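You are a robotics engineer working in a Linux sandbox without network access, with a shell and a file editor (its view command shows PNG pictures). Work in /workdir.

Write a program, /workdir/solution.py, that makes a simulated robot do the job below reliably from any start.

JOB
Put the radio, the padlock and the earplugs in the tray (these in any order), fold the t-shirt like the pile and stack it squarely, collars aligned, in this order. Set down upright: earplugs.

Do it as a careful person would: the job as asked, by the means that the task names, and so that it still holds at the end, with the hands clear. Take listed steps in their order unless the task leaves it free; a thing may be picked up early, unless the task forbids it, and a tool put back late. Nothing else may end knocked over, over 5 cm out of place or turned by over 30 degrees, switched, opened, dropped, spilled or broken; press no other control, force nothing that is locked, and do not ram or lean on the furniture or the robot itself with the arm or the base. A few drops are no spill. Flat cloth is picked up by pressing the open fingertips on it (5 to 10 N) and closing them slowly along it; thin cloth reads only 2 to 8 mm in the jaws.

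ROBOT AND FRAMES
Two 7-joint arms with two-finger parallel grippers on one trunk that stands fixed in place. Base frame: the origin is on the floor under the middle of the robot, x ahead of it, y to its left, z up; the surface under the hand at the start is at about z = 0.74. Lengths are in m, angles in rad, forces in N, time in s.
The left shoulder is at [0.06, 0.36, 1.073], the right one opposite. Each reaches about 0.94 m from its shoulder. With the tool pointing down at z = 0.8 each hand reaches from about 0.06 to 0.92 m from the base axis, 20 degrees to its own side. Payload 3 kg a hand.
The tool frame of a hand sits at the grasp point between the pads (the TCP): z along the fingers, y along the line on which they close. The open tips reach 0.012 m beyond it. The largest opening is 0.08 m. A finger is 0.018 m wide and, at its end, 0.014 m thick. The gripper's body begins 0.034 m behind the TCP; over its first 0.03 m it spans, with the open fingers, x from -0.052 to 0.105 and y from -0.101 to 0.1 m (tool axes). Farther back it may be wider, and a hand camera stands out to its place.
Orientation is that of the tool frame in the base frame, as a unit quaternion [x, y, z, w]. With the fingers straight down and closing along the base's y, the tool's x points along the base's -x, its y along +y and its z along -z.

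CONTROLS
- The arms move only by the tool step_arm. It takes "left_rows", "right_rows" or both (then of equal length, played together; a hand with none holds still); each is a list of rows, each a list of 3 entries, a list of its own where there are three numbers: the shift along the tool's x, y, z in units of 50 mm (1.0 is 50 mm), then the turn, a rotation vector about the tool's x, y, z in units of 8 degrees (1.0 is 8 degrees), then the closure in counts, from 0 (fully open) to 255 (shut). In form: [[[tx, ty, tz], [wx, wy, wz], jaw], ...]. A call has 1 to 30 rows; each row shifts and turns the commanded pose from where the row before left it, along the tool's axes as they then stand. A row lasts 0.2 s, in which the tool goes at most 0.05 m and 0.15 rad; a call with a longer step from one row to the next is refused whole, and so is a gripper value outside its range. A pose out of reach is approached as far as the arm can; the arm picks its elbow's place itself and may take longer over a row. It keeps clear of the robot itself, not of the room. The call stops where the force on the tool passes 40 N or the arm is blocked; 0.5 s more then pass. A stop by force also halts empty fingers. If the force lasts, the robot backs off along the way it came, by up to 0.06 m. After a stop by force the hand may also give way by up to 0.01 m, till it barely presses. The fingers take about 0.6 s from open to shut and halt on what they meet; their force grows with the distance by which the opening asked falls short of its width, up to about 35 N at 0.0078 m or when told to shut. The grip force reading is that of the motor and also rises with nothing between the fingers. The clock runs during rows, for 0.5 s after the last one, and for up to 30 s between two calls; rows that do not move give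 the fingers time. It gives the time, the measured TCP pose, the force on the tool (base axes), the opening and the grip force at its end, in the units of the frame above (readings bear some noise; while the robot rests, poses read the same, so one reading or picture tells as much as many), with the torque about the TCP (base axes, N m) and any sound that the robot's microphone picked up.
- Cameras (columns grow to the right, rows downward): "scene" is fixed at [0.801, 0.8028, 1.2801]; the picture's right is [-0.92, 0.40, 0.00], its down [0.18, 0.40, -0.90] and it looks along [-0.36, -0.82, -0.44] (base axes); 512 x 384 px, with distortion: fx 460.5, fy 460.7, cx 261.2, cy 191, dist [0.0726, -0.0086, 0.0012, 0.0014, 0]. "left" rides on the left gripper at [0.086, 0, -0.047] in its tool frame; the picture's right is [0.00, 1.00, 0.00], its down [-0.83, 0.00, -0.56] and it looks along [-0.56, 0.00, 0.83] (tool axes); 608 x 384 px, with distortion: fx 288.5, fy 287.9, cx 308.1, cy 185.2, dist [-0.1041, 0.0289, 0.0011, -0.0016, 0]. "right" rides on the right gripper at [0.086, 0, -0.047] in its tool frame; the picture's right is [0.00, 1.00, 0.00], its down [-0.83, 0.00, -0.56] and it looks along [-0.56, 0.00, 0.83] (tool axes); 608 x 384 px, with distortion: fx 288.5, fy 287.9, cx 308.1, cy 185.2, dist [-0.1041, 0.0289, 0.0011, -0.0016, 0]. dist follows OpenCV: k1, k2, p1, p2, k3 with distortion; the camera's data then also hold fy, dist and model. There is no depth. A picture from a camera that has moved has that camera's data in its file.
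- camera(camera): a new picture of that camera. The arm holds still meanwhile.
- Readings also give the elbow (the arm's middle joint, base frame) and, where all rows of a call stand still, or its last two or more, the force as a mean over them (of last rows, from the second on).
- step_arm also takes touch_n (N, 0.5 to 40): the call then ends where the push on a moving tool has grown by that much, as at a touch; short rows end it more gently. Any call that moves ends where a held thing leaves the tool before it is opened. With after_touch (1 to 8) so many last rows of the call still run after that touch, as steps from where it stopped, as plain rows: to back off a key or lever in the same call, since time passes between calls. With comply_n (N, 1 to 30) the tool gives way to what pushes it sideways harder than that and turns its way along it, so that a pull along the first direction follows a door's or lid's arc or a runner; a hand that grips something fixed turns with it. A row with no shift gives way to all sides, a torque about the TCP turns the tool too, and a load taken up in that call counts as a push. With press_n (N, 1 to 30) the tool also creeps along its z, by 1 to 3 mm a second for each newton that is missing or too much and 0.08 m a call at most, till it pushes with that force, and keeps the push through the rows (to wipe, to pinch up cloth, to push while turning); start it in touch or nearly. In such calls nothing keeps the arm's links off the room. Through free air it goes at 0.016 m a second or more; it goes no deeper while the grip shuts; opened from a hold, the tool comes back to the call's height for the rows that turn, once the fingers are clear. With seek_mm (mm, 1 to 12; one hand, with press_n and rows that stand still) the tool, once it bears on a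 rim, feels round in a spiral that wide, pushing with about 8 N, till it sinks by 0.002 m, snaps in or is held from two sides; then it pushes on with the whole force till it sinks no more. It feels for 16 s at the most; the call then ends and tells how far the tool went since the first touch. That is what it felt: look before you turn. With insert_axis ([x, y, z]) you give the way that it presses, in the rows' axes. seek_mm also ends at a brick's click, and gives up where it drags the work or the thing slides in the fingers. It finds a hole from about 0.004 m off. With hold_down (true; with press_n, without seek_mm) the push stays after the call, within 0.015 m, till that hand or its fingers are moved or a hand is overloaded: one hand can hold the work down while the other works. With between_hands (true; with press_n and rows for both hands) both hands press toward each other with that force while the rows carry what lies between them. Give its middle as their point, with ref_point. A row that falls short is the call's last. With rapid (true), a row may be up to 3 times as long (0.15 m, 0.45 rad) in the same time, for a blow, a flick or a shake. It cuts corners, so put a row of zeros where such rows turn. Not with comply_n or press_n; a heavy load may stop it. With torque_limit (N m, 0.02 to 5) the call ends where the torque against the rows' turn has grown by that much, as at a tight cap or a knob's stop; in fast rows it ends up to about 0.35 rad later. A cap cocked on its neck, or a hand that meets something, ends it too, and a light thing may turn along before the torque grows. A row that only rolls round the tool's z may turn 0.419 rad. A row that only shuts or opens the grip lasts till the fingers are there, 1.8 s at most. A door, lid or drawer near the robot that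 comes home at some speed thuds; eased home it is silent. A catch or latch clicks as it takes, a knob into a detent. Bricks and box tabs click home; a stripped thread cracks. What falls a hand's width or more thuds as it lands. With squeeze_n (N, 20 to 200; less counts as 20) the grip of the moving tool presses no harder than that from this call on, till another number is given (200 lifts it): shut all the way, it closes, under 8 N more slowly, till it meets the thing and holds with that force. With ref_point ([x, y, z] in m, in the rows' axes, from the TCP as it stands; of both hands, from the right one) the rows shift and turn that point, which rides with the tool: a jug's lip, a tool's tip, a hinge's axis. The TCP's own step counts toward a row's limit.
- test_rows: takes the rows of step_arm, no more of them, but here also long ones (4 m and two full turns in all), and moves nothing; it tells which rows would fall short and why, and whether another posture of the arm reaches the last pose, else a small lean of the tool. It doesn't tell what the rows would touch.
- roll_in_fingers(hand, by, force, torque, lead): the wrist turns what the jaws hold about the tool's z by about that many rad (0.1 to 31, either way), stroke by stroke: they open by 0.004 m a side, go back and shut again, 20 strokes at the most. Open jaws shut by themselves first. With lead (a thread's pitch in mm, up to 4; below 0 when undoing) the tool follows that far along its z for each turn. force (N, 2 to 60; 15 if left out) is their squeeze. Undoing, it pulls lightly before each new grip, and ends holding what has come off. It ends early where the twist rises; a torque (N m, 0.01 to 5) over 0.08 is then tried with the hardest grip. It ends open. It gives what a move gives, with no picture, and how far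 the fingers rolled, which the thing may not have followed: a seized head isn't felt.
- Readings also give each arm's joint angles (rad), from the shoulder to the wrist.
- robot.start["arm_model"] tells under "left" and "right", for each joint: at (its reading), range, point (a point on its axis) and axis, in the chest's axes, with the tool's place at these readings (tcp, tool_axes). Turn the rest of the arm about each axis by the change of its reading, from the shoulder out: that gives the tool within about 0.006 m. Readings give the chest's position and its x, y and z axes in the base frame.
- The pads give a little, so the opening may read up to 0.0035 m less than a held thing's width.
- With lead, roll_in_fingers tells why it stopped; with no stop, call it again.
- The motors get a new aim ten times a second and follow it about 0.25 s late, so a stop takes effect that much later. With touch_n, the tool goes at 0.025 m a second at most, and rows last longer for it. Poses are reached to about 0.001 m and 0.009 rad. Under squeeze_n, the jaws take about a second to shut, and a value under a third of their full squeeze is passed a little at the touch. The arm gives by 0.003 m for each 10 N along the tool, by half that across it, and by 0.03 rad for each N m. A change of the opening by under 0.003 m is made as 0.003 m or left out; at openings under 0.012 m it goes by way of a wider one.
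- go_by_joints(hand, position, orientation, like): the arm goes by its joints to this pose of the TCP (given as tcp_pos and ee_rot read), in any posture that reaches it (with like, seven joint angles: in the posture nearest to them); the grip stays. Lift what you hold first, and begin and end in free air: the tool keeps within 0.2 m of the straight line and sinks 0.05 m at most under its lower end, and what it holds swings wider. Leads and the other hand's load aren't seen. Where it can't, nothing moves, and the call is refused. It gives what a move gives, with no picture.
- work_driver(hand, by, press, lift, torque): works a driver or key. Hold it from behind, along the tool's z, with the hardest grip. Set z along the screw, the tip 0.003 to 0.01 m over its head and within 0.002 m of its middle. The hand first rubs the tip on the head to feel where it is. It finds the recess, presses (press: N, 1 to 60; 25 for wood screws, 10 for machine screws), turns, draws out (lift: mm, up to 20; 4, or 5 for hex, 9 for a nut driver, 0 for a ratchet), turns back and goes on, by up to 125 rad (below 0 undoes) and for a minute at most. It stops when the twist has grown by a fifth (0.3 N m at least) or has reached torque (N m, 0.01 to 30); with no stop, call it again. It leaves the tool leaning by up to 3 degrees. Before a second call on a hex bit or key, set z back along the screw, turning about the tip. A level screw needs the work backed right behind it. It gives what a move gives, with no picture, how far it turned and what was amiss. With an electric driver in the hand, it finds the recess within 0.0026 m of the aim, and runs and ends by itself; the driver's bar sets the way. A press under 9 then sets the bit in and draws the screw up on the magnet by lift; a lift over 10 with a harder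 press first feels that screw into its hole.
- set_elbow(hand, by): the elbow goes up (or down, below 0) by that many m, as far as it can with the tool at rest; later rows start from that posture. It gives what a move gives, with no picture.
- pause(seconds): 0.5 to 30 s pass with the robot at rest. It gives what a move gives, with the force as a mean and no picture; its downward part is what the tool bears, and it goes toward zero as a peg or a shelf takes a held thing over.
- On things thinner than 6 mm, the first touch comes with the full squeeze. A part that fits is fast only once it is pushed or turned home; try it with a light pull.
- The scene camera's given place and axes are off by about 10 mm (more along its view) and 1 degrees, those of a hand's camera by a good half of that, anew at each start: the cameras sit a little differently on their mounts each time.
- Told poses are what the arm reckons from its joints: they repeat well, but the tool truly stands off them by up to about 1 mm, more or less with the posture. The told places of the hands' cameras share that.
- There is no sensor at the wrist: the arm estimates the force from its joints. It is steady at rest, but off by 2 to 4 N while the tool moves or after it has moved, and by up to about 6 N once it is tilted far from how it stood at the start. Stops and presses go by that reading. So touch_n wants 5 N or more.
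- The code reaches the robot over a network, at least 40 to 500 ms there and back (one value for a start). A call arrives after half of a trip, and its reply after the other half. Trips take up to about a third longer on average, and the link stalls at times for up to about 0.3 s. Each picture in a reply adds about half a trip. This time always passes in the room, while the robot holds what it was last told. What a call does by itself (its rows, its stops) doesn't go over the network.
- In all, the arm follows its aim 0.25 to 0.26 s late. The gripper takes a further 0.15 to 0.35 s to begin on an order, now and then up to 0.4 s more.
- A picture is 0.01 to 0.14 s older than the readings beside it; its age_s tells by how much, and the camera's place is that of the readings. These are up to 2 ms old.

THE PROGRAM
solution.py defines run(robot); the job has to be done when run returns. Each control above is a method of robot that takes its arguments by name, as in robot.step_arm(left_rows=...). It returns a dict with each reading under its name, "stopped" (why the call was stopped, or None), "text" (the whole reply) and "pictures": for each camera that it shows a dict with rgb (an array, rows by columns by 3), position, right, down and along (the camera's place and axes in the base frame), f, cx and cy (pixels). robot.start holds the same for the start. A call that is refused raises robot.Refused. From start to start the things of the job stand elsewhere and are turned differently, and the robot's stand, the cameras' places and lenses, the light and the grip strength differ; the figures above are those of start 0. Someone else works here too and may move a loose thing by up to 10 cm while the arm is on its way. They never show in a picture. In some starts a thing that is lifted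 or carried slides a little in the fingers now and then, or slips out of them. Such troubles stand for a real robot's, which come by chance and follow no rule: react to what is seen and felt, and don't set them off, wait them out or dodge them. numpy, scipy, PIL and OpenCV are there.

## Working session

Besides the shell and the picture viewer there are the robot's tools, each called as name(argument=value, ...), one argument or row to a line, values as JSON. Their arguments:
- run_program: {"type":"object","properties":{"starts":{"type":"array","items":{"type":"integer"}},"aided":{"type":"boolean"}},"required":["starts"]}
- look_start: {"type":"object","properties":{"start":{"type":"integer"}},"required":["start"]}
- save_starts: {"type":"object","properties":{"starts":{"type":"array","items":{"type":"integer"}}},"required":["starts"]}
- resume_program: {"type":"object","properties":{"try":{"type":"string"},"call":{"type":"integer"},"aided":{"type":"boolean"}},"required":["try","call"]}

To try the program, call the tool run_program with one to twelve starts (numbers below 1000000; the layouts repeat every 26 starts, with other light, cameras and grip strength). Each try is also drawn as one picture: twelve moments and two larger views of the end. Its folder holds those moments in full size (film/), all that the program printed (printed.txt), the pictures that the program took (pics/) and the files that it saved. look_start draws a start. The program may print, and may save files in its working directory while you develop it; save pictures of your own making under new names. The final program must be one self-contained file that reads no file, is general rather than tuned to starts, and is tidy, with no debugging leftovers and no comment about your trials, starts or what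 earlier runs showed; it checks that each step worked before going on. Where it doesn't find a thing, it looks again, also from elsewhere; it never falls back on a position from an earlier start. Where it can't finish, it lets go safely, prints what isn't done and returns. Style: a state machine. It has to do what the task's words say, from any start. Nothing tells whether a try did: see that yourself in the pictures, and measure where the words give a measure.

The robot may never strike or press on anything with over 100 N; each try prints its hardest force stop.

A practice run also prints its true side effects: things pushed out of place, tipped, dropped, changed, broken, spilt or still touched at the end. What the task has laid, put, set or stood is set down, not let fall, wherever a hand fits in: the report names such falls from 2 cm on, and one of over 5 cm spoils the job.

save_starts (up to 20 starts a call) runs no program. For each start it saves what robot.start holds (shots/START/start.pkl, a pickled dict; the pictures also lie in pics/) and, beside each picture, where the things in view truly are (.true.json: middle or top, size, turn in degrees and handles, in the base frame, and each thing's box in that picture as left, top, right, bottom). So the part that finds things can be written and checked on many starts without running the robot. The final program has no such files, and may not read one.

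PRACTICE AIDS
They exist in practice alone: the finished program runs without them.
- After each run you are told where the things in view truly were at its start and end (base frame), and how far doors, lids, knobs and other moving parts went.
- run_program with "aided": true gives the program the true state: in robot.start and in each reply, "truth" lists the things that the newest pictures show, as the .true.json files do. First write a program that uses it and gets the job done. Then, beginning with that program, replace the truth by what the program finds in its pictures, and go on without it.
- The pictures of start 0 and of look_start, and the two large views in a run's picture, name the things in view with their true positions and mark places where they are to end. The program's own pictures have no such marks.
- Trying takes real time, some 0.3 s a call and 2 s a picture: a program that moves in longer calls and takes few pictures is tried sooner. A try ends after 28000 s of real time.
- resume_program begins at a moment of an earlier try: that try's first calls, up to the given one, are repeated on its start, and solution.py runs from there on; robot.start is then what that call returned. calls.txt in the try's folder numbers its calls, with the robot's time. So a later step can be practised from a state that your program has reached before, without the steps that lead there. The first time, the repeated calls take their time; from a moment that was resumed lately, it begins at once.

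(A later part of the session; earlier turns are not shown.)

run_program(
  starts=[1,2,3,9,12,22],
  aided=true,
)

```text
start 1: the program ran to its end; ended at 134 s after 80 calls; force stops 1, the hardest at 40 N; side effects: none; picture: runs/009_start1/film.png
truly, at the start (base frame, m): radio middle [0.486, -0.376, 0.755], turned -168.0 degrees; shirt tray top [0.69, -0.45, 0.744], turned -90.0 degrees; padlock middle [0.588, -0.174, 0.75], turned -59.0 degrees; earplugs middle [0.466, 0.152, 0.762], turned -84.0 degrees; blue t-shirt middle [0.709, -0.026, 0.77], its own corners (two of the hem, then the upper outer ends) [[0.642, 0.02, 0.742], [0.688, -0.049, 0.744], [0.668, -0.102, 0.741], [0.687, 0.077, 0.741]], the middle of its top edge [0.793, -0.083, 0.749], 17% lying open; tray middle [0.69, -0.45, 0.76], turned -90.0 degrees; folded blue t-shirt middle [0.652, 0.3, 0.771], turned -98.0 degrees; folded blue t-shirt middle [0.661, 0.295, 0.75], turned -101.0 degrees
truly, at the end (base frame, m): radio middle [0.726, -0.458, 0.759], turned 180.0 degrees; shirt tray top [0.69, -0.45, 0.744], turned -90.0 degrees; padlock middle [0.644, -0.484, 0.754], turned -90.0 degrees; earplugs middle [0.647, -0.437, 0.766], turned -39.0 degrees; blue t-shirt middle [0.709, -0.026, 0.767], its own corners (two of the hem, then the upper outer ends) [[0.642, 0.02, 0.742], [0.688, -0.049, 0.743], [0.668, -0.102, 0.741], [0.688, 0.077, 0.741]], the middle of its top edge [0.794, -0.083, 0.75], 18% lying open
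Not done: the t-shirt not folded and stacked

start 2: the program crashed; ended at 199 s after 109 calls; force stops 0; side effects: none; picture: runs/009_start2/film.png
truly, at the start (base frame, m): radio middle [0.503, -0.216, 0.755], turned -70.0 degrees; shirt tray top [0.69, -0.4, 0.744], turned -90.0 degrees; padlock middle [0.439, -0.355, 0.75], turned -92.0 degrees; earplugs middle [0.474, 0.27, 0.762], turned -19.0 degrees; blue t-shirt middle [0.631, 0.039, 0.77], its own corners (two of the hem, then the upper outer ends) [[0.553, 0.058, 0.742], [0.62, 0.01, 0.744], [0.62, -0.047, 0.741], [0.575, 0.127, 0.741]], the middle of its top edge [0.731, 0.015, 0.749], 18% lying open; tray middle [0.69, -0.4, 0.76], turned -90.0 degrees; folded blue t-shirt middle [0.688, 0.446, 0.771], turned -106.0 degrees; folded blue t-shirt middle [0.697, 0.445, 0.75], turned -108.0 degrees
truly, at the end (base frame, m): radio middle [0.709, -0.426, 0.759], turned -90.0 degrees; shirt tray top [0.69, -0.4, 0.744], turned -90.0 degrees; padlock middle [0.734, -0.354, 0.754], turned 179.0 degrees; earplugs middle [0.655, -0.341, 0.766], turned -154.0 degrees; blue t-shirt middle [0.701, 0.127, 0.747], its own corners (two of the hem, then the upper outer ends) [[0.511, -0.092, 0.752], [0.445, 0.232, 0.742], [0.763, 0.297, 0.746], [0.757, -0.046, 0.758]], the middle of its top edge [0.892, 0.154, 0.745], 78% lying open
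Traceback (most recent call last):
  File "solution.py", line 1322, in run
    Job(Spy(robot)).run()
    ~~~~~~~~~~~~~~~~~~~^^
  File "solution.py", line 995, in run
    state = self.step(state)
  File "solution.py", line 1305, in step_
    return _step(s, state)
  File "solution.py", line 1003, in step
    return getattr(self, state)()
           ~~~~~~~~~~~~~~~~~~~~^^
TypeError: 'str' object is not callable

start 3: the program ran to its end; ended at 257 s after 144 calls; force stops 0; side effects: shirt is still touched; picture: runs/009_start3/film.png
truly, at the start (base frame, m): radio middle [0.468, -0.342, 0.755], turned 10.0 degrees; shirt tray top [0.64, -0.4, 0.744], turned -90.0 degrees; padlock middle [0.548, -0.109, 0.75], turned 139.0 degrees; earplugs middle [0.391, 0.427, 0.762], turned 59.0 degrees; blue t-shirt middle [0.594, 0.023, 0.77], its own corners (two of the hem, then the upper outer ends) [[0.515, 0.009, 0.742], [0.596, -0.008, 0.744], [0.62, -0.06, 0.741], [0.506, 0.08, 0.741]], the middle of its top edge [0.694, 0.043, 0.749], 17% lying open; folded blue t-shirt middle [0.623, 0.425, 0.771], turned -78.0 degrees; folded blue t-shirt middle [0.633, 0.437, 0.75], turned -80.0 degrees; tray middle [0.64, -0.4, 0.76], turned -90.0 degrees
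truly, at the end (base frame, m): radio middle [0.675, -0.404, 0.759], turned 0.0 degrees; padlock middle [0.593, -0.432, 0.754], turned -89.0 degrees; earplugs middle [0.595, -0.38, 0.766], turned -79.0 degrees; blue t-shirt middle [0.648, 0.197, 0.755], its own corners (two of the hem, then the upper outer ends) [[0.58, 0.195, 0.742], [0.395, 0.206, 0.744], [0.664, 0.258, 0.741], [0.876, 0.153, 0.747]], the middle of its top edge [0.74, 0.205, 0.741], 41% lying open; folded blue t-shirt middle [0.623, 0.425, 0.771], turned -78.0 degrees; folded blue t-shirt middle [0.633, 0.437, 0.75], turned -80.0 degrees
truly, parts that move: brown mailer right inner wall turns from 90 (shut) to 0 (open) degrees: -0 at the start, -0 to -0 on the way, -0 at the end; brown mailer right wall top turns from 90 (shut) to 0 (open) degrees: -0 at the start, -0 to -0 on the way, -0 at the end; brown mailer right outer wall turns from 90 (shut) to 0 (open) degrees: -0 at the start, -0 to -0 on the way, -0 at the end; brown mailer right front ear turns from 90 (shut) to 0 (open) degrees: -0 at the start, -0 to -0 on the way, -0 at the end
pick_item: the fingers met something beside the radio
place_item: the padlock did not arrive
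sleeves: the arm did not get there (stopped in row 2 (right hand): the arm was blocked; the commanded pose is now the measured one)
Not done: the t-shirt not folded and stacked

start 9: the program ran to its end; ended at 146 s after 80 calls; force stops 0; side effects: none; picture: runs/009_start9/film.png
truly, at the start (base frame, m): radio middle [0.457, -0.486, 0.755], turned -180.0 degrees; shirt tray top [0.69, -0.65, 0.744], turned -90.0 degrees; padlock middle [0.575, -0.361, 0.75], turned 135.0 degrees; earplugs middle [0.562, -0.021, 0.762], turned 49.0 degrees; blue t-shirt middle [0.667, -0.166, 0.77], its own corners (two of the hem, then the upper outer ends) [[0.601, -0.119, 0.742], [0.646, -0.188, 0.744], [0.625, -0.241, 0.741], [0.647, -0.063, 0.741]], the middle of its top edge [0.75, -0.224, 0.749], 18% lying open; folded blue t-shirt middle [0.685, 0.224, 0.771], turned -92.0 degrees; folded blue t-shirt middle [0.694, 0.225, 0.75], turned -95.0 degrees
truly, at the end (base frame, m): radio middle [0.727, -0.654, 0.759], turned 180.0 degrees; shirt tray top [0.69, -0.65, 0.744], turned -90.0 degrees; padlock middle [0.642, -0.688, 0.754], turned 179.0 degrees; earplugs middle [0.642, -0.587, 0.766], turned 4.0 degrees; blue t-shirt middle [0.561, -0.513, 0.761], its own corners (two of the hem, then the upper outer ends) [[0.479, -0.422, 0.761], [0.395, -0.593, 0.745], [0.424, -0.537, 0.741], [0.73, -0.508, 0.769]], the middle of its top edge [0.554, -0.417, 0.757], 31% lying open
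truly, parts that move: brown mailer right inner wall turns from 90 (shut) to 0 (open) degrees: -0 at the start, -0 to -0 on the way, -0 at the end; brown mailer right front ear turns from 90 (shut) to 0 (open) degrees: -0 at the start, -0 to -0 on the way, -0 at the end; brown mailer right wall top turns from 90 (shut) to 0 (open) degrees: -0 at the start, -0 to -0 on the way, -0 at the end
Not done: the t-shirt not folded and stacked

start 12: the program ran to its end; ended at 113 s after 83 calls; force stops 0; side effects: none; picture: runs/009_start12/film.png
truly, at the start (base frame, m): radio middle [0.348, -0.288, 0.755], turned 147.0 degrees; shirt tray top [0.54, -0.4, 0.744], turned -90.0 degrees; padlock middle [0.351, -0.09, 0.75], turned 116.0 degrees; earplugs middle [0.404, 0.324, 0.762], turned -136.0 degrees; blue t-shirt middle [0.484, 0.048, 0.77], its own corners (two of the hem, then the upper outer ends) [[0.407, 0.071, 0.742], [0.472, 0.02, 0.744], [0.47, -0.037, 0.741], [0.432, 0.139, 0.741]], the middle of its top edge [0.583, 0.02, 0.749], 18% lying open; tray middle [0.54, -0.4, 0.76], turned -90.0 degrees; folded blue t-shirt middle [0.601, 0.466, 0.771], turned -88.0 degrees; folded blue t-shirt middle [0.61, 0.471, 0.75], turned -90.0 degrees
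truly, at the end (base frame, m): radio middle [0.576, -0.409, 0.759], turned -180.0 degrees; shirt tray top [0.54, -0.4, 0.744], turned -90.0 degrees; padlock middle [0.494, -0.434, 0.754], turned 90.0 degrees; earplugs middle [0.404, 0.324, 0.762], turned -136.0 degrees; blue t-shirt middle [0.484, 0.048, 0.77], its own corners (two of the hem, then the upper outer ends) [[0.407, 0.071, 0.742], [0.472, 0.02, 0.744], [0.47, -0.037, 0.741], [0.432, 0.139, 0.741]], the middle of its top edge [0.583, 0.02, 0.749], 18% lying open; tray middle [0.54, -0.4, 0.76], turned -90.0 degrees; folded blue t-shirt middle [0.601, 0.466, 0.771], turned -88.0 degrees; folded blue t-shirt middle [0.61, 0.471, 0.75], turned -90.0 degrees
pick_item: it found no way there; nothing moved
pick_item: it found no way there; nothing moved
pick_item: it found no way there; nothing moved
pick_item: it found no way there; nothing moved
pick_item: it found no way there; nothing moved
pick_item: it found no way there; nothing moved
pick_item: it found no way there; nothing moved
pick_item: it found no way there; nothing moved
pick_item: it found no way there; nothing moved
pick_item: it found no way there; nothing moved
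pick_item: it found no way there; nothing moved
Not done: the earplugs not in the tray, the t-shirt not folded and stacked

start 22: the program ran to its end; ended at 150 s after 116 calls; force stops 0; side effects: none; picture: runs/009_start22/film.png
truly, at the start (base frame, m): radio middle [0.422, -0.382, 0.755], turned -107.0 degrees; shirt tray top [0.64, -0.35, 0.744], turned -90.0 degrees; padlock middle [0.47, -0.137, 0.75], turned 53.0 degrees; earplugs middle [0.512, 0.279, 0.762], turned -117.0 degrees; blue t-shirt middle [0.688, 0.041, 0.77], its own corners (two of the hem, then the upper outer ends) [[0.607, 0.046, 0.742], [0.682, 0.011, 0.744], [0.692, -0.045, 0.741], [0.616, 0.118, 0.741]], the middle of its top edge [0.79, 0.036, 0.749], 18% lying open; tray middle [0.64, -0.35, 0.76], turned -90.0 degrees
truly, at the end (base frame, m): radio middle [0.422, -0.382, 0.755], turned -107.0 degrees; shirt tray top [0.64, -0.35, 0.744], turned -90.0 degrees; padlock middle [0.47, -0.137, 0.75], turned 53.0 degrees; earplugs middle [0.512, 0.279, 0.762], turned -117.0 degrees; blue t-shirt middle [0.688, 0.041, 0.77], its own corners (two of the hem, then the upper outer ends) [[0.607, 0.046, 0.742], [0.682, 0.011, 0.744], [0.692, -0.045, 0.741], [0.616, 0.118, 0.741]], the middle of its top edge [0.79, 0.036, 0.749], 18% lying open; tray middle [0.64, -0.35, 0.76], turned -90.0 degrees
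pick_item: the fingers met something beside the radio
pick_item: the fingers met something beside the radio
pick_item: the fingers met something beside the radio
pick_item: the fingers met something beside the radio
pick_item: the fingers met something beside the radio
pick_item: the fingers met something beside the radio
pick_item: the fingers met something beside the radio
pick_item: the fingers met something beside the radio
pick_item: the fingers met something beside the radio
pick_item: the fingers met something beside the radio
pick_item: the fingers met something beside the radio
pick_item: the fingers met something beside the radio
pick_item: the fingers met something beside the radio
Not done: the radio not in the tray, the padlock not in the tray, the earplugs not in the tray, the t-shirt not folded and stacked
```

```bash
cd /workdir; for n in 1 9; do echo == $n; sed -n '/STATE read_shirt/,$p' runs/009_start$n/log.txt | cut -c1-230; done; echo == 2;  sed -n '/STATE read_shirt/,$p' runs/009_start2/log.txt | cut -c1-230
```

```text
== 1
STATE read_shirt after #55 cpu 11.5
y0 -0.08581322460161711 edge 0.388 strip 0.5294377107374607
  #56 [92.3|150] step n=2  r:[ 0.645 -0.435  0.91 ] g56.3 F[ 2.  0. -0.] 
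  #57 [94.5|153] go_b n= {'hand': 'right'} l:[0.42 0.44 1.16] g80.1 F[-1.  2. -0.] r:[ 0.704 -0.004  1.04 ] g56.3 F[ 1. -1. -1.] 
  #58 look right shot 18
   SHIRT heap [[0.254, 0.106, 0.002], [0.3, 0.037, 0.004], [0.28, -0.016, 0.001], [0.299, 0.163, 0.001], [0.405, 0.003, 0.009]] open 0.17 top 0.828
tip [0.653 0.104] [ 0.764 -0.645]
  #59 [99.3|157] go_b n= {'hand': 'right'} l:[0.42 0.44 1.16] g80.1 F[-1.  2.  0.] r:[0.666 0.094 0.91 ] g56.3 F[ 1.  0. -0.] 
  #60 look right shot 19
  #61 [100.8|161] step n=4  r:[0.665 0.094 0.762] g35.3 F[-0. -0. -1.] 
  #62 [102.0|167] step n=3 {'press_n': 6} r:[0.665 0.094 0.752] g35.3 F[ 1.  1. -0.] 
  #63 [103.0|172] step n=6 {'press_n': 6} r:[0.664 0.094 0.752] g25.2 F[ 1.  2. -1.] stopped in row 1 (right hand): the force on the tool passed its limit 
  #64 [106.8|189] step n=15 {'rapid': True} r:[ 0.606 -0.292  0.82 ] g0.0 F[0. 1. 0.] 
STATE second after #64 cpu 11.9
  #65 [109.1|191] step n=8 {'rapid': True} l:[ 0.726 -0.022  0.96 ] g80.1 F[0. 2. 1.] 
  #66 look left shot 20
tip [ 0.803 -0.097] [-0.999 -0.044]
   SHIRT towed [[0.254, 0.106, 0.002], [0.3, 0.037, 0.004], [0.28, -0.016, 0.001], [0.299, 0.163, 0.001], [0.405, 0.003, 0.009]] open 0.18 top 0.828
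  #67 [111.3|194] step n=6 {'rapid': True} l:[ 0.794 -0.097  0.86 ] g30.0 F[-1.  2.  0.] 
  #68 look left shot 21
  #69 [113.9|209] step n=30  l:[ 0.791 -0.102  0.819] g30.0 F[0. 2. 1.] stopped in row 7 (left hand): the arm was blocked; the commanded pose 
  #70 [115.1|218] step n=3 {'press_n': 6} l:[ 0.794 -0.101  0.82 ] g30.0 F[0. 2. 1.] 
  #71 [117.3|234] step n=6 {'press_n': 6} l:[ 0.797 -0.103  0.822] g0.0 F[0. 2. 1.] stopped in row 6 (left hand): the arm was blocked; the commanded pose 
  #72 [121.2|250] step n=16 {'rapid': True} l:[0.44  0.138 1.168] g0.0 F[ 0.  0. -1.] r:[ 0.437 -0.31   1.17 ] g0.0 F[ 2.  1. -2.] 
  #73 [126.1|256] step n=6 {'touch_n': 5} l:[0.437 0.244 1.171] g0.0 F[-1.  1. -1.] r:[ 0.438 -0.417  1.17 ] g0.0 F[-0.  1. -1.] 
span 0.6612
   SHIRT taut [[0.254, 0.106, 0.002], [0.3, 0.037, 0.003], [0.28, -0.016, 0.001], [0.3, 0.163, 0.001], [0.406, 0.003, 0.01]] open 0.18 top 0.819
  #75 [129.7|261] step n=14  l:[0.757 0.151 0.789] g0.0 F[-1.  1.  0.] r:[ 0.756 -0.319  0.789] g0.0 F[ 0.  2. -1.] 
  #76 [131.1|262] step n=2  l:[0.757 0.15  0.79 ] g30.0 F[-1.  1.  0.] r:[ 0.756 -0.32   0.789] g30.0 F[ 0.  1. -1.] 
STATE hem after #76 cpu 12.2
  #77 [132.3|263] step n=3  l:[0.757 0.151 0.899] g30.0 F[-1.  1. -1.] r:[ 0.756 -0.32   0.899] g30.0 F[ 0.  1. -2.] 
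  #78 [134.1|265] step n=6 {'rapid': True} l:[0.588 0.083 1.16 ] g80.1 F[-1.  1. -1.] r:[ 0.588 -0.256  1.16 ] g80.1 F[ 1. -0. -2.] 
  #79 look left shot 23
  #80 look right shot 24
   SHIRT laid [[0.254, 0.106, 0.002], [0.3, 0.037, 0.003], [0.28, -0.016, 0.001], [0.3, 0.163, 0.001], [0.406, 0.003, 0.01]] open 0.18 top 0.819
== 9
STATE read_shirt after #55 cpu 10.9
y0 -0.21567578359793826 edge 0.388 strip 0.6602633351946816
  #56 [100.3|150] step n=2  r:[ 0.643 -0.586  0.91 ] g56.1 F[ 1. -2. -1.] 
  #57 [102.1|153] go_b n= {'hand': 'right'} l:[0.42  0.441 1.16 ] g80.0 F[-1.  0. -0.] r:[ 0.663 -0.17   1.04 ] g56.1 F[ 1.  0. -0.] 
  #58 look right shot 18
   SHIRT heap [[0.213, 0.097, 0.002], [0.258, 0.028, 0.004], [0.237, -0.025, 0.001], [0.259, 0.153, 0.001], [0.362, -0.008, 0.009]] open 0.18 top 0.828
tip [ 0.614 -0.04 ] [ 0.838 -0.545]
  #59 [104.1|156] go_b n= {'hand': 'right'} l:[0.42  0.441 1.16 ] g80.0 F[ 1. -2.  1.] r:[ 0.627 -0.048  0.91 ] g56.1 F[ 1. -0.  1.] 
  #60 look right shot 19
  #61 [105.7|159] step n=4  r:[ 0.628 -0.049  0.763] g35.1 F[ 1. -1.  0.] 
  #62 [107.0|167] step n=3 {'press_n': 6} r:[ 0.627 -0.048  0.756] g35.1 F[ 0. -2.  3.] 
  #63 [113.8|217] step n=6 {'press_n': 6} r:[ 0.627 -0.048  0.755] g6.3 F[ 1. -1.  6.] 
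  #64 [117.5|255] step n=15 {'rapid': True} r:[ 0.566 -0.438  0.817] g3.6 F[ 1.  1. -1.] 
STATE second after #64 cpu 11.3
  #65 [120.1|299] step n=9 {'rapid': True} l:[ 0.686 -0.168  0.961] g80.0 F[-0.  1. -2.] 
  #66 look left shot 20
tip [ 0.658 -0.253] [-0.978  0.209]
   SHIRT towed [[0.208, -0.17, 0.002], [0.211, -0.08, 0.004], [0.249, -0.033, 0.001], [0.168, -0.21, 0.052], [0.12, -0.003, 0.008]] open 0.18 top 0.833
  #67 [122.4|336] step n=6 {'rapid': True} l:[ 0.648 -0.25   0.86 ] g29.8 F[-1.  1. -0.] 
  #68 look left shot 21
  #69 [124.8|370] step n=17  l:[ 0.648 -0.254  0.797] g29.8 F[ 0. -0.  3.] stopped in row 8 (left hand): the arm was blocked (forearm on somethin
  #70 [126.0|387] step n=3 {'press_n': 6} l:[ 0.65  -0.256  0.793] g29.8 F[0. 0. 2.] 
  #71 [128.0|408] step n=6 {'press_n': 6} l:[ 0.651 -0.259  0.793] g0.0 F[-1.  1.  4.] 
  #72 [131.4|444] step n=14 {'rapid': True} l:[0.434 0.01  1.164] g0.0 F[-1. -1.  0.] r:[ 0.438 -0.441  1.17 ] g3.6 F[ 1.  0. -1.] 
  #73 [136.3|477] step n=6 {'touch_n': 5} l:[0.438 0.114 1.171] g0.0 F[ 0. -1.  1.] r:[ 0.438 -0.546  1.171] g3.6 F[ 1.  0. -1.] 
span 0.6601
   SHIRT taut [[-0.012, -0.277, 0.126], [-0.004, -0.344, 0.013], [0.033, -0.323, 0.001], [0.038, -0.322, 0.411], [0.022, -0.265, 0.165]] open 0.1 top 1.184
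  #75 [140.4|540] step n=13  l:[0.759 0.088 0.792] g0.0 F[1. 0. 0.] r:[ 0.758 -0.517  0.791] g3.6 F[-1.  1. -1.] 
  #76 [142.6|554] step n=2  l:[0.759 0.088 0.792] g30.0 F[ 2.  0. -0.] r:[ 0.759 -0.516  0.79 ] g29.6 F[ 0. -0. -0.] 
STATE hem after #76 cpu 11.9
  #77 [143.8|556] step n=3  l:[0.759 0.088 0.9  ] g30.0 F[-1. -2. -2.] r:[ 0.758 -0.516  0.9  ] g29.6 F[ 0.  0. -2.] 
  #78 [145.6|558] step n=6 {'rapid': True} l:[ 0.587 -0.045  1.16 ] g80.0 F[-1.  0.  1.] r:[ 0.587 -0.387  1.159] g79.8 F[ 0. -1. -0.] 
  #79 look left shot 23
  #80 look right shot 24
   SHIRT laid [[0.091, -0.206, 0.021], [0.007, -0.377, 0.005], [0.036, -0.321, 0.001], [0.342, -0.292, 0.029], [0.166, -0.201, 0.017]] open 0.31 top 0.806
== 2
STATE read_shirt after #55 cpu 10.3
y0 0.01052944168674727 edge 0.388 strip 0.611000284467641
  #56 [96.3|154] step n=2  r:[ 0.654 -0.343  0.91 ] g56.3 F[ 0. -2. -2.] 
  #57 [99.0|157] go_b n= {'hand': 'right'} l:[0.42 0.44 1.16] g80.1 F[0. 0. 1.] r:[0.622 0.034 1.041] g56.3 F[-1. -3. -2.] 
  #58 look right shot 18
   SHIRT heap [[0.165, 0.047, 0.002], [0.232, -0.001, 0.004], [0.232, -0.058, 0.001], [0.187, 0.116, 0.001], [0.343, 0.004, 0.009]] open 0.18 top 0.828
tip [0.533 0.134] [ 0.983 -0.182]
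  #59 [101.7|160] go_b n= {'hand': 'right'} l:[0.42 0.44 1.16] g80.1 F[-1.  0.  1.] r:[0.549 0.132 0.91 ] g56.3 F[-1. -1. -1.] 
  #60 look right shot 19
  #61 [103.5|164] step n=5  r:[0.55  0.132 0.762] g35.4 F[-1. -3. -1.] 
  #62 [104.8|171] step n=3 {'press_n': 6} r:[0.55  0.132 0.755] g35.4 F[-2. -2.  3.] 
  #63 [107.3|189] step n=6 {'press_n': 6} r:[0.55  0.133 0.754] g3.7 F[-0. -3.  6.] 
  #64 [110.9|220] step n=14 {'rapid': True} r:[ 0.529 -0.235  0.817] g3.6 F[ 0. -1. -1.] 
STATE second after #64 cpu 10.7
  #65 [113.0|236] step n=7 {'rapid': True} l:[0.649 0.035 0.96 ] g80.1 F[-0.  0.  2.] 
  #66 look left shot 20
tip [ 0.612 -0.045] [-0.991  0.131]
   SHIRT towed [[0.175, -0.193, 0.002], [0.169, -0.103, 0.003], [0.205, -0.054, 0.001], [0.132, -0.246, 0.001], [0.075, -0.031, 0.012]] open 0.18 top 0.831
  #67 [115.2|255] step n=6 {'rapid': True} l:[ 0.604 -0.044  0.86 ] g29.8 F[-1.  0.  2.] 
  #68 look left shot 21
  #69 [116.8|268] step n=3  l:[ 0.601 -0.043  0.762] g29.8 F[-1.  1.  1.] 
  #70 [118.1|279] step n=3 {'press_n': 6} l:[ 0.601 -0.043  0.758] g29.8 F[-1.  1.  1.] 
  #71 [121.5|311] step n=6 {'press_n': 6} l:[ 0.602 -0.044  0.755] g2.6 F[-0. -0.  6.] 
  #72 [125.5|341] step n=13 {'rapid': True} l:[0.439 0.233 1.17 ] g2.6 F[-0. -1.  2.] r:[ 0.439 -0.214  1.169] g3.6 F[ 0. -0. -2.] 
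  #73 [127.7|355] step n=6 {'touch_n': 5} l:[0.44  0.258 1.17 ] g2.6 F[-1. -3.  0.] r:[ 0.439 -0.238  1.169] g3.4 F[-0.  2. -1.] stopped in row 2 (right hand): the force on the tool changed by as muc
span 0.4964
   SHIRT taut [[0.057, -0.184, 0.137], [0.054, 0.134, 0.133], [0.057, 0.253, 0.409], [0.069, -0.252, 0.353], [0.044, 0.016, 0.296]] open 0.13 top 1.179
  #75 [131.4|384] step n=13  l:[0.756 0.25  0.789] g2.6 F[-1. -3.  2.] r:[ 0.759 -0.23   0.791] g3.4 F[-1.  0. -2.] 
  #76 [133.6|397] step n=2  l:[0.756 0.251 0.789] g29.6 F[-1. -0.  2.] r:[ 0.758 -0.23   0.792] g30.4 F[-1. -4. -2.] 
STATE hem after #76 cpu 11.1
  #77 [135.6|399] step n=3  l:[0.756 0.251 0.9  ] g29.6 F[-2.  0. -0.] r:[ 0.758 -0.229  0.9  ] g30.4 F[ 1. -1. -2.] 
  #78 [137.5|401] step n=6 {'rapid': True} l:[0.587 0.181 1.159] g79.9 F[-0.  0.  0.] r:[ 0.588 -0.159  1.16 ] g79.9 F[-0. -2. -2.] 
  #79 look left shot 23
  #80 look right shot 24
   SHIRT laid [[0.124, -0.191, 0.002], [0.092, 0.125, 0.001], [0.371, 0.26, 0.005], [0.347, -0.225, 0.001], [0.247, 0.036, 0.006]] open 0.63 top 0.771
  #81 [140.3|406] step n=7 {'rapid': True} l:[0.499 0.118 0.861] g28.2 F[-0. -0.  0.] r:[ 0.528 -0.161  0.861] g28.1 F[-1. -1. -2.] 
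  #82 look left shot 25
  #83 look right shot 26
  #84 [142.1|410] step n=3  l:[0.499 0.12  0.763] g28.2 F[-2.  0.  2.] r:[ 0.528 -0.16   0.762] g28.1 F[-2. -2. -2.] 
  #85 [143.3|417] step n=3 {'press_n': 6} l:[0.499 0.12  0.759] g28.2 F[-1.  0.  0.] r:[ 0.528 -0.16   0.755] g28.2 F[-2. -2.  4.] 
  #86 [145.2|430] step n=6 {'press_n': 6} l:[0.514 0.121 0.755] g2.6 F[-3.  2.  7.] r:[ 0.543 -0.158  0.755] g3.4 F[-2. -3.  6.] 
  #87 [149.3|459] step n=13  l:[0.687 0.147 1.238] g2.6 F[-1. -2.  2.] r:[ 0.69  -0.125  1.236] g3.2 F[-0. -2. -1.] 
  #88 [151.4|480] step n=4 {'touch_n': 5} l:[0.687 0.171 1.238] g2.6 F[-0. -3.  0.] r:[ 0.688 -0.15   1.237] g3.2 F[-1.  2. -1.] stopped in row 3 (right hand): the force on the tool changed by as muc
  #89 [153.5|507] step n=6 {'rapid': True} l:[0.911 0.167 1.229] g2.4 F[-1. -2.  1.] r:[ 0.911 -0.146  1.229] g2.7 F[ 0.  0. -2.] 
   SHIRT hung [[0.531, -0.161, 0.462], [0.515, 0.162, 0.466], [0.513, 0.18, 0.114], [0.572, -0.176, 0.113], [0.567, 0.02, 0.049]] open 0.14 top 1.23
  #91 [158.1|548] step n=19 {'rapid': True} l:[0.44  0.165 0.757] g2.2 F[-1. -1.  3.] r:[ 0.438 -0.147  0.76 ] g2.4 F[ 0.  0. -1.] 
  #92 [164.0|577] step n=2  l:[0.441 0.165 0.757] g30.3 F[-1.  0.  3.] r:[ 0.438 -0.147  0.76 ] g30.4 F[ 1. -1. -1.] 
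STATE sleeves after #92 cpu 11.6
  #93 [165.4|582] step n=4  l:[0.441 0.165 0.899] g30.3 F[-1.  0.  0.] r:[ 0.438 -0.146  0.901] g30.4 F[ 0. -2. -3.] 
  #94 [168.3|585] step n=6 {'rapid': True} l:[0.589 0.178 1.16 ] g79.6 F[-1.  1.  2.] r:[ 0.588 -0.159  1.159] g79.9 F[-1. -2.  0.] 
  #95 look left shot 28
  #96 look right shot 29
   SHIRT flat [[0.023, -0.156, 0.002], [0.027, 0.167, 0.002], [0.354, 0.184, 0.001], [0.387, -0.182, 0.001], [0.488, 0.016, 0.002]] open 0.87 top 0.774
  #97 [174.0|591] go_b n= {'hand': 'left'} l:[0.742 0.195 0.91 ] g79.6 F[-0.  1.  2.] r:[ 0.589 -0.159  1.158] g79.9 F[-2. -2. -1.] 
  #98 [179.9|595] go_b n= {'hand': 'right'} l:[0.742 0.195 0.91 ] g79.6 F[-0.  0.  2.] r:[ 0.775 -0.171  0.91 ] g79.9 F[ 0. -2. -2.] 
  #99 look left shot 30
  #100 look right shot 31
  #101 [182.2|601] step n=5  l:[0.742 0.196 0.762] g29.9 F[-1. -0.  1.] r:[ 0.776 -0.172  0.761] g29.9 F[-2. -2. -2.] 
  #102 [183.5|607] step n=3 {'press_n': 6} l:[0.742 0.196 0.76 ] g29.9 F[0. 1. 3.] r:[ 0.776 -0.172  0.756] g29.9 F[-0. -2.  5.] 
  #103 [190.8|649] step n=6 {'press_n': 6} l:[0.742 0.195 0.758] g7.1 F[-2.  2.  6.] r:[ 0.776 -0.171  0.756] g5.4 F[-1. -2.  7.] 
  #104 [192.6|663] step n=6  l:[0.769 0.275 0.777] g6.8 F[-0.  0.  2.] r:[ 0.762 -0.251  0.776] g0.0 F[-1. -2. -2.] stopped in row 6 (right hand): the held thing left the tool; the comma
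  #105 [194.2|671] step n=2  l:[0.769 0.275 0.777] g29.8 F[0. 0. 2.] r:[ 0.762 -0.251  0.776] g29.9 F[-1. -2. -2.] 
  #106 [195.5|680] step n=3  l:[0.769 0.275 0.899] g29.8 F[-0.  1. -0.] r:[ 0.761 -0.251  0.9  ] g29.9 F[-0. -2. -2.] 
  #107 [198.6|684] step n=11 {'rapid': True} l:[0.588 0.181 1.162] g80.1 F[-2. -0.  1.] r:[ 0.588 -0.161  1.161] g79.9 F[-1. -4. -1.] 
  #108 look left shot 32
  #109 look right shot 33
   SHIRT pulled [[0.123, -0.103, 0.012], [0.057, 0.221, 0.002], [0.375, 0.286, 0.006], [0.369, -0.057, 0.018], [0.504, 0.143, 0.005]] open 0.78 top 0.776
STATE side after #109 cpu 12.0
```

```bash
cd /workdir && echo == 3; grep -v "STATE c" runs/009_start3/log.txt | sed -n '14,200p' | cut -c1-200; echo; echo == 12; grep -B8 -m1 TROUBLE runs/009_start12/log.txt | cut -c1-200; echo == 22; grep -B8 -m1 TROUBLE runs/009_start22/log.txt | cut -c1-200
```

```text
== 3
  #11 [19.0|29] go_b n= {'hand': 'right'} l:[0.42 0.44 1.16] g79.9 F[-1. -0. -0.] r:[ 0.54 -0.2   1.14] g79.9 F[ 0. -0. -2.] 
  #12 look right shot 7
  #13 [22.9|35] go_b n= {'hand': 'right'} l:[0.42 0.44 1.16] g79.9 F[-2. -0.  1.] r:[ 0.5  -0.2   1.16] g79.9 F[ 0. -0.  1.] 
  #14 look right shot 8
STATE pick_item after #14 cpu 10.1
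  #15 [34.1|68] go_b n= {'hand': 'right'} l:[0.42 0.44 1.16] g79.9 F[-2. -1.  2.] r:[ 0.473 -0.361  0.92 ] g79.9 F[-0. -0.  2.] 
  #16 [35.7|69] step n=2  r:[ 0.472 -0.36   0.86 ] g72.2 F[ 0. -0.  0.] 
  #17 look right shot 9
  #18 [37.5|72] step n=3  r:[ 0.474 -0.362  0.792] g72.2 F[ 2.  1. -0.] 
  #19 [39.0|73] step n=4 {'touch_n': 8} r:[ 0.473 -0.362  0.782] g72.2 F[0. 0. 1.] stopped in row 2 (right hand): the force on the tool changed by as muc
TROUBLE pick_item the fingers met something beside the radio line 1180
  #20 [40.8|75] step n=5  r:[ 0.473 -0.363  0.89 ] g72.2 F[ 2. -1. -0.] 
  #21 look right shot 10
STATE pick_item after #21 cpu 10.5
  #22 [42.3|78] step n=1  r:[ 0.474 -0.363  0.91 ] g72.2 F[ 1. -0.  0.] 
  #23 [43.4|79] step n=2  r:[ 0.443 -0.314  0.921] g72.2 F[ 1. -0.  0.] 
  #24 [44.6|79] step n=2  r:[ 0.443 -0.314  0.86 ] g72.2 F[ 1. -0. -0.] 
  #25 look right shot 11
  #26 [46.4|82] step n=3  r:[ 0.443 -0.319  0.792] g72.2 F[ 1. -0.  1.] 
  #27 [48.5|85] step n=4 {'touch_n': 8} r:[ 0.443 -0.319  0.756] g72.2 F[ 1.  0. -0.] 
  #28 [50.4|87] step n=1  r:[ 0.443 -0.319  0.756] g50.0 F[ 1.  0. -0.] 
STATE place_item after #28 cpu 10.6
  #29 [51.5|88] step n=2  r:[ 0.442 -0.319  0.806] g50.0 F[ 0.  1. -2.] 
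  #30 [53.9|93] step n=8  r:[ 0.676 -0.428  0.808] g50.0 F[ 0. -1. -1.] 
  #31 look right shot 12
  #32 [57.3|99] step n=6 {'touch_n': 6} r:[ 0.676 -0.427  0.76 ] g50.0 F[ 0. -2. -1.] stopped in row 6 (right hand): the force on the tool changed by as muc
  #33 [59.0|101] step n=3  r:[ 0.675 -0.426  0.76 ] g61.8 F[ 0. -2.  1.] 
  #34 [60.7|102] step n=4  r:[ 0.676 -0.428  0.859] g61.8 F[ 1. -1.  1.] 
  #35 look right shot 13
STATE pick_item after #35 cpu 11.0
  #36 [62.4|105] step n=2  r:[ 0.676 -0.427  0.911] g61.8 F[ 1. -1. -2.] 
  #37 [65.8|109] go_b n= {'hand': 'right'} l:[0.42 0.44 1.16] g79.9 F[ 0. -0.  1.] r:[ 0.558 -0.092  0.92 ] g61.8 F[ 1.  1. -1.] 
  #38 [67.4|110] step n=2  r:[ 0.558 -0.093  0.86 ] g58.8 F[-1.  1.  1.] 
  #39 look right shot 14
  #40 [69.2|113] step n=3  r:[ 0.56  -0.094  0.783] g58.8 F[ 1. -0.  2.] 
  #41 [71.0|115] step n=3 {'touch_n': 8} r:[ 0.559 -0.094  0.756] g58.8 F[ 1. -0.  1.] 
  #42 [73.0|118] step n=1  r:[ 0.559 -0.094  0.756] g37.7 F[ 1. -0.  1.] 
STATE place_item after #42 cpu 11.2
  #43 [74.4|122] step n=3  r:[ 0.56  -0.094  0.856] g37.7 F[ 1.  0. -2.] 
  #44 [75.8|124] step n=17  r:[ 0.564 -0.17   0.857] g13.7 F[ 1.  1. -0.] stopped in row 4 (right hand): the held thing left the tool; the comma
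TROUBLE place_item the padlock did not arrive line 1201
  #45 [80.8|129] step n=3 {'touch_n': 6} r:[ 0.564 -0.171  0.762] g0.0 F[1. 0. 2.] stopped in row 3 (right hand): the force on the tool changed by as muc
  #46 [82.5|131] step n=3  r:[ 0.564 -0.17   0.763] g20.0 F[0. 0. 2.] 
  #47 [84.5|133] step n=6  r:[ 0.563 -0.17   0.889] g20.0 F[ 0. -2. -0.] 
  #48 look right shot 15
STATE pick_item after #48 cpu 11.4
  #49 [85.9|135] step n=1  r:[ 0.564 -0.17   0.91 ] g20.0 F[ 0. -1.  0.] 
  #50 [87.4|137] go_b n= {'hand': 'right'} l:[0.42 0.44 1.16] g79.9 F[ 0. -1.  1.] r:[ 0.561 -0.127  0.92 ] g20.0 F[-0. -0. -0.] 
  #51 [88.5|139] step n=2  r:[ 0.562 -0.129  0.86 ] g59.9 F[-0. -1.  2.] 
  #52 look right shot 16
  #53 [90.5|141] step n=4  r:[ 0.562 -0.124  0.782] g59.9 F[1. 0. 2.] 
  #54 [92.2|143] step n=3 {'touch_n': 8} r:[ 0.563 -0.125  0.756] g59.9 F[3. 0. 1.] 
  #55 [94.1|145] step n=1  r:[ 0.563 -0.125  0.756] g37.7 F[ 2. -0.  1.] 
STATE place_item after #55 cpu 11.5
  #56 [95.5|147] step n=3  r:[ 0.561 -0.126  0.857] g37.7 F[ 3. -1. -1.] 
  #57 [99.5|153] step n=16  r:[ 0.576 -0.432  0.858] g37.7 F[ 0.  1. -3.] 
  #58 look right shot 17
  #59 [105.0|160] step n=11 {'touch_n': 6} r:[ 0.576 -0.432  0.76 ] g37.7 F[ 1. -1.  1.] stopped in row 11 (right hand): the force on the tool changed by as mu
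  #60 [106.8|162] step n=3  r:[ 0.575 -0.432  0.76 ] g49.6 F[ 1. -1.  1.] 
  #61 [108.3|164] step n=4  r:[ 0.575 -0.432  0.86 ] g49.6 F[ 2. -1.  0.] 
  #62 look right shot 18
STATE pick_item after #62 cpu 11.8
  #63 [110.9|167] go_b n= {'hand': 'left'} l:[0.391 0.428 0.92 ] g79.9 F[-1. -0. -1.] r:[ 0.575 -0.432  0.86 ] g49.6 F[ 1. -1.  0.] 
  #64 [112.5|169] step n=2  l:[0.39  0.428 0.86 ] g65.9 F[ 0. -1.  2.] 
  #65 look left shot 19
  #66 [114.3|171] step n=3  l:[0.393 0.428 0.807] g65.9 F[0. 0. 1.] 
  #67 [116.6|173] step n=4 {'touch_n': 8} l:[0.392 0.427 0.768] g65.9 F[ 2. -1.  2.] 
  #68 [118.4|175] step n=1  l:[0.392 0.427 0.768] g41.1 F[ 2. -1.  2.] 
STATE place_item after #68 cpu 12.0
  #69 [119.4|177] step n=1  l:[0.392 0.428 0.789] g41.1 F[ 2. -0. -3.] 
  #70 [121.3|180] step n=6  l:[0.41  0.229 0.789] g41.1 F[-1.  2. -0.] 
  #71 [123.1|183] step n=3 {'touch_n': 6} l:[0.408 0.228 0.77 ] g41.1 F[-0.  1.  2.] stopped in row 3 (left hand): the force on the tool changed by as much
  #72 [124.7|184] step n=3  l:[0.408 0.228 0.77 ] g55.9 F[-0.  1.  2.] 
  #73 [126.0|186] step n=3  l:[0.407 0.228 0.859] g55.9 F[-0. -2. -1.] 
  #74 look left shot 20
STATE pick_item after #74 cpu 12.2
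  #75 [127.6|189] step n=2  l:[0.407 0.228 0.91 ] g55.9 F[ 0. -1. -1.] 
  #76 [129.5|191] go_b n= {'hand': 'left'} l:[0.419 0.4   1.08 ] g55.9 F[-1. -0.  1.] r:[ 0.576 -0.432  0.86 ] g49.6 F[ 2. -0. -0.] 
  #77 [130.7|192] step n=2  r:[ 0.575 -0.432  0.91 ] g49.6 F[ 0. -0.  0.] 
  #78 [136.1|197] go_b n= {'hand': 'right'} l:[0.42 0.4  1.08] g55.9 F[-0.  0.  1.] r:[0.408 0.228 0.92 ] g49.6 F[2. 1. 1.] 
  #79 [137.2|199] step n=2  r:[0.408 0.227 0.861] g65.9 F[0. 2. 1.] 
  #80 look right shot 21
  #81 [138.9|202] step n=3  r:[0.408 0.23  0.806] g65.9 F[1. 2. 2.] 
  #82 [141.2|203] step n=4 {'touch_n': 8} r:[0.409 0.231 0.768] g65.9 F[ 1. -1. -1.] 
  #83 [142.5|205] step n=1  r:[0.409 0.231 0.768] g40.7 F[ 1. -0. -1.] 
STATE place_item after #83 cpu 12.3
  #84 [143.9|207] step n=3  r:[0.408 0.23  0.869] g40.7 F[ 1. -0. -1.] 
  #85 [148.4|215] step n=19  r:[ 0.596 -0.382  0.87 ] g40.7 F[0. 1. 1.] 
  #86 look right shot 22
  #87 [153.9|223] step n=11 {'touch_n': 6} r:[ 0.595 -0.383  0.772] g40.7 F[ 0. -0.  0.] stopped in row 11 (right hand): the force on the tool changed by as mu
  #88 [155.4|226] step n=3  r:[ 0.595 -0.383  0.772] g55.9 F[ 0. -0.  0.] 
  #89 [156.7|227] step n=3  r:[ 0.595 -0.382  0.86 ] g55.9 F[ 0. -0. -1.] 
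  #90 look right shot 23
STATE read_shirt after #90 cpu 12.5
y0 0.002950374076129858 edge 0.33799999999999997 strip 0.5995597645717149
  #91 [158.3|230] step n=2  r:[ 0.595 -0.382  0.911] g55.9 F[ 0. -0. -0.] 
  #92 [161.2|232] go_b n= {'hand': 'right'} l:[0.42 0.4  1.08] g55.9 F[-3. -1.  2.] r:[0.586 0.013 1.04 ] g55.9 F[ 0.  0. -1.] 
  #93 look right shot 24
   SHIRT heap [[0.177, 0.006, 0.002], [0.258, -0.011, 0.004], [0.282, -0.063, 0.001], [0.168, 0.077, 0.001], [0.356, 0.04, 0.009]] open 0.17 top 0.828
tip [0.465 0.072] [0.98  0.199]
  #94 [164.5|237] go_b n= {'hand': 'right'} l:[0.42 0.4  1.08] g55.9 F[-2. -2.  2.] r:[0.48  0.075 0.91 ] g55.9 F[ 0.  0. -1.] 
  #95 look right shot 25
  #96 [166.4|241] step n=4  r:[0.48  0.075 0.762] g34.8 F[-1. -2. -0.] 
  #97 [167.7|249] step n=3 {'press_n': 6} r:[0.48  0.075 0.754] g34.8 F[-0. -0.  1.] 
  #98 [170.9|268] step n=6 {'press_n': 6} r:[0.481 0.075 0.753] g3.7 F[ 0. -1.  6.] 
  #99 [174.2|297] step n=13 {'rapid': True} r:[ 0.491 -0.251  0.818] g3.3 F[ 0. -0.  1.] 
STATE second after #99 cpu 12.9
  #100 [176.2|312] step n=6 {'rapid': True} l:[0.612 0.019 0.96 ] g55.9 F[-3. -2.  2.] 
  #101 look left shot 26
tip [ 0.573 -0.054] [-0.999  0.052]
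   SHIRT towed [[0.191, -0.198, 0.002], [0.182, -0.107, 0.003], [0.215, -0.057, 0.001], [0.152, -0.25, 0.003], [0.084, -0.042, 0.012]] open 0.18 top 0.832
  #102 [178.8|330] step n=6 {'rapid': True} l:[ 0.564 -0.054  0.859] g30.0 F[-0. -3.  0.] 
  #103 look left shot 27
  #104 [180.6|343] step n=3  l:[ 0.564 -0.053  0.763] g30.0 F[ 0. -0.  0.] 
  #105 [182.0|352] step n=3 {'press_n': 6} l:[ 0.564 -0.053  0.757] g30.0 F[0. 0. 3.] 
  #106 [185.1|378] step n=6 {'press_n': 6} l:[ 0.564 -0.053  0.756] g3.0 F[-0.  0.  7.] 
  #107 [188.6|408] step n=13 {'rapid': True} l:[0.387 0.228 1.168] g3.0 F[ 0. -0.  2.] r:[ 0.387 -0.221  1.169] g3.3 F[ 0.  2. -1.] 
  #108 [190.5|420] step n=6 {'touch_n': 5} l:[0.387 0.246 1.168] g3.0 F[ 1. -3.  2.] r:[ 0.387 -0.24   1.169] g3.3 F[0. 3. 1.] stopped in row 2 (left hand): the force on the tool changed by as much
span 0.48619999999999997
   SHIRT taut [[0.054, -0.192, 0.135], [0.049, 0.126, 0.122], [0.049, 0.253, 0.412], [0.067, -0.248, 0.36], [0.045, 0.012, 0.29]] open 0.12 top 1.18
  #110 [194.2|448] step n=13  l:[0.708 0.239 0.792] g3.0 F[ 1. -0.  1.] r:[ 0.709 -0.234  0.792] g3.3 F[ 0.  3. -0.] 
  #111 [195.7|459] step n=2  l:[0.708 0.239 0.79 ] g30.0 F[1. 0. 0.] r:[ 0.709 -0.234  0.791] g30.3 F[ 1.  1. -0.] 
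STATE hem after #111 cpu 13.3
  #112 [197.1|463] step n=3  l:[0.708 0.239 0.9  ] g30.0 F[-1. -1.  1.] r:[ 0.709 -0.233  0.9  ] g30.3 F[ 0. -2. -1.] 
  #113 [199.2|465] step n=6 {'rapid': True} l:[0.538 0.172 1.16 ] g79.9 F[-0. -2.  2.] r:[ 0.538 -0.167  1.161] g79.5 F[ 0. -1. -1.] 
  #114 look left shot 29
  #115 look right shot 30
   SHIRT laid [[0.096, -0.195, 0.008], [0.134, 0.13, 0.002], [0.373, 0.224, 0.004], [0.331, -0.25, 0.001], [0.253, 0.005, 0.006]] open 0.62 top 0.772
  #116 [202.2|471] step n=7 {'rapid': True} l:[0.486 0.112 0.861] g28.5 F[-1.  1.  2.] r:[ 0.453 -0.176  0.86 ] g27.8 F[ 1. -1.  0.] 
  #117 look left shot 31
  #118 look right shot 32
  #119 [204.3|480] step n=3  l:[0.487 0.113 0.761] g28.5 F[-1. -2.  1.] r:[ 0.453 -0.175  0.763] g27.8 F[ 1. -1.  2.] 
  #120 [206.7|502] step n=3 {'press_n': 6} l:[0.488 0.113 0.757] g27.4 F[-1. -2.  2.] r:[ 0.453 -0.175  0.76 ] g27.8 F[ 2. -1.  2.] 
  #121 [209.1|529] step n=6 {'press_n': 6} l:[0.501 0.111 0.756] g4.1 F[-4. -0.  6.] r:[ 0.467 -0.177  0.755] g0.0 F[ 1. -1.  2.] 
  #122 [212.6|558] step n=13  l:[0.638 0.142 1.238] g2.6 F[-1. -1. -0.] r:[ 0.638 -0.132  1.239] g0.0 F[ 0. -1. -0.] 
  #123 [216.0|574] step n=4 {'touch_n': 5} l:[0.638 0.202 1.24 ] g2.6 F[-1.  0.  0.] r:[ 0.638 -0.196  1.24 ] g0.0 F[ 1. -1. -2.] 
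  #124 [217.9|583] step n=6 {'rapid': True} l:[0.867 0.198 1.231] g2.2 F[-1.  1. -3.] r:[ 0.868 -0.192  1.231] g0.0 F[0. 2. 0.] 
   SHIRT hung [[0.494, 0.226, 0.199], [0.521, 0.213, 0.456], [0.556, 0.26, 0.131], [0.538, 0.125, 0.005], [0.561, 0.193, 0.037]] open 0.13 top 1.226
  #126 [222.8|607] step n=19 {'rapid': True} l:[0.388 0.196 0.76 ] g2.2 F[ 2. -2.  2.] r:[ 0.389 -0.189  0.758] g0.0 F[ 1. -2. -0.] 
  #127 [224.3|614] step n=2  l:[0.388 0.197 0.76 ] g30.3 F[ 1. -2.  2.] r:[ 0.389 -0.189  0.758] g30.0 F[ 1. -1. -0.] 
STATE sleeves after #127 cpu 13.8
  #128 [225.9|619] step n=4  l:[0.388 0.198 0.9  ] g30.3 F[ 2. -0.  1.] r:[ 0.389 -0.189  0.899] g30.0 F[-0. -2. -1.] 
  #129 [228.0|620] step n=6 {'rapid': True} l:[0.538 0.172 1.16 ] g79.5 F[ 2.  0. -1.] r:[ 0.538 -0.168  1.16 ] g79.9 F[ 0. -1.  0.] 
  #130 look left shot 34
  #131 look right shot 35
   SHIRT flat [[0.241, 0.191, 0.002], [0.057, 0.203, 0.004], [0.326, 0.255, 0.001], [0.538, 0.15, 0.007], [0.402, 0.202, 0.001]] open 0.42 top 0.79
  #132 [232.1|625] go_b n= {'hand': 'left'} l:[0.664 0.258 0.91 ] g79.5 F[ 0. -1.  1.] r:[ 0.538 -0.168  1.16 ] g79.9 F[ 0. -1.  0.] 
no go right [0.876 0.153 0.757 4.647 0.    0.   ]
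  #133 look left shot 36
  #134 look right shot 37
  #135 [241.1|635] step n=30  l:[0.664 0.258 0.833] g30.0 F[-1. -2.  2.] r:[0.754 0.038 0.924] g30.0 F[ 1.  1. -0.] 
  #136 [246.0|642] step n=30  l:[0.665 0.258 0.812] g30.0 F[-0. -2.  0.] r:[0.816 0.099 0.86 ] g30.0 F[1. 1. 0.] stopped in row 19 (right hand): the arm was blocked (hand on something
  #137 [247.4|649] step n=3 {'press_n': 6} l:[0.665 0.258 0.805] g30.0 F[-0. -1.  1.] r:[0.824 0.099 0.86 ] g30.0 F[ 0.  2. -2.] 
  #138 [249.7|660] step n=6 {'press_n': 6} l:[0.665 0.258 0.798] g0.0 F[-0. -1.  2.] r:[0.835 0.101 0.862] g0.0 F[ 1.  1. -2.] 
  #139 [250.8|666] step n=30  l:[0.665 0.258 0.799] g0.0 F[-1. -1.  1.] r:[0.835 0.102 0.868] g0.0 F[ 2.  1. -2.] stopped in row 2 (right hand): the arm was blocked (hand on something 
  #140 [252.4|676] step n=2  l:[0.665 0.258 0.799] g30.0 F[-1. -1.  1.] r:[0.835 0.103 0.869] g30.0 F[ 2.  1. -2.] 
  #141 [253.4|683] step n=20  l:[0.665 0.258 0.799] g30.0 F[-0. -0.  1.] r:[0.836 0.106 0.874] g30.0 F[ 2.  2. -2.] stopped in row 2 (right hand): the arm was blocked; the commanded pose
TROUBLE sleeves the arm did not get there (stopped in row 2 (right hand): the arm was blocked; the commanded pose is now the measured one) line 1445
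  #142 [255.0|691] step n=4  l:[0.664 0.258 0.89 ] g30.0 F[-2.  2.  0.] 
  #143 [256.0|696] step n=20  r:[0.835 0.108 0.876] g30.0 F[ 3.  2. -2.] stopped in row 1 (right hand): the arm was blocked (hand on something 
  #144 [257.1|701] step n=20  r:[0.835 0.11  0.877] g30.0 F[ 4.  4. -2.] stopped in row 1 (right hand): the arm was blocked (hand on something 

== 12
  #38 [78.9|122] step n=11 {'touch_n': 6} r:[ 0.512 -0.434  0.763] g37.6 F[ 0. -1.  1.] stopped in row 11 (right hand): the force on the tool changed by as mu
  #39 [80.6|125] step n=3  r:[ 0.512 -0.434  0.763] g49.7 F[ 0. -1.  0.] 
  #40 [82.2|126] step n=4  r:[ 0.511 -0.434  0.86 ] g49.7 F[ 0.  0. -2.] 
STATE check_item after #40 cpu 11.2
  #41 look right shot 14
STATE choose_item after #41 cpu 11.3
STATE pick_item after #41 cpu 11.4
  #42 [84.4|130] step n=2  r:[ 0.511 -0.434  0.91 ] g49.7 F[-0.  1. -0.] 
TROUBLE pick_item it found no way there; nothing moved line 1167
== 22
  #14 look right shot 8
STATE choose_item after #14 cpu 9.3
STATE pick_item after #14 cpu 9.6
  #15 [31.6|66] go_b n= {'hand': 'right'} l:[0.42 0.44 1.16] g80.1 F[ 0.  1. -1.] r:[ 0.404 -0.337  0.92 ] g80.1 F[-1.  2. -0.] 
  #16 [32.6|68] step n=2  r:[ 0.403 -0.338  0.86 ] g72.0 F[ 1. -0. -1.] 
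  #17 look right shot 9
  #18 [34.4|71] step n=4  r:[ 0.403 -0.378  0.792] g72.0 F[ 0.  2. -0.] 
  #19 [36.5|73] step n=4 {'touch_n': 8} r:[ 0.403 -0.377  0.763] g72.0 F[ 0.  2. -1.] stopped in row 4 (right hand): the force on the tool changed by as muc
TROUBLE pick_item the fingers met something beside the radio line 1180
```

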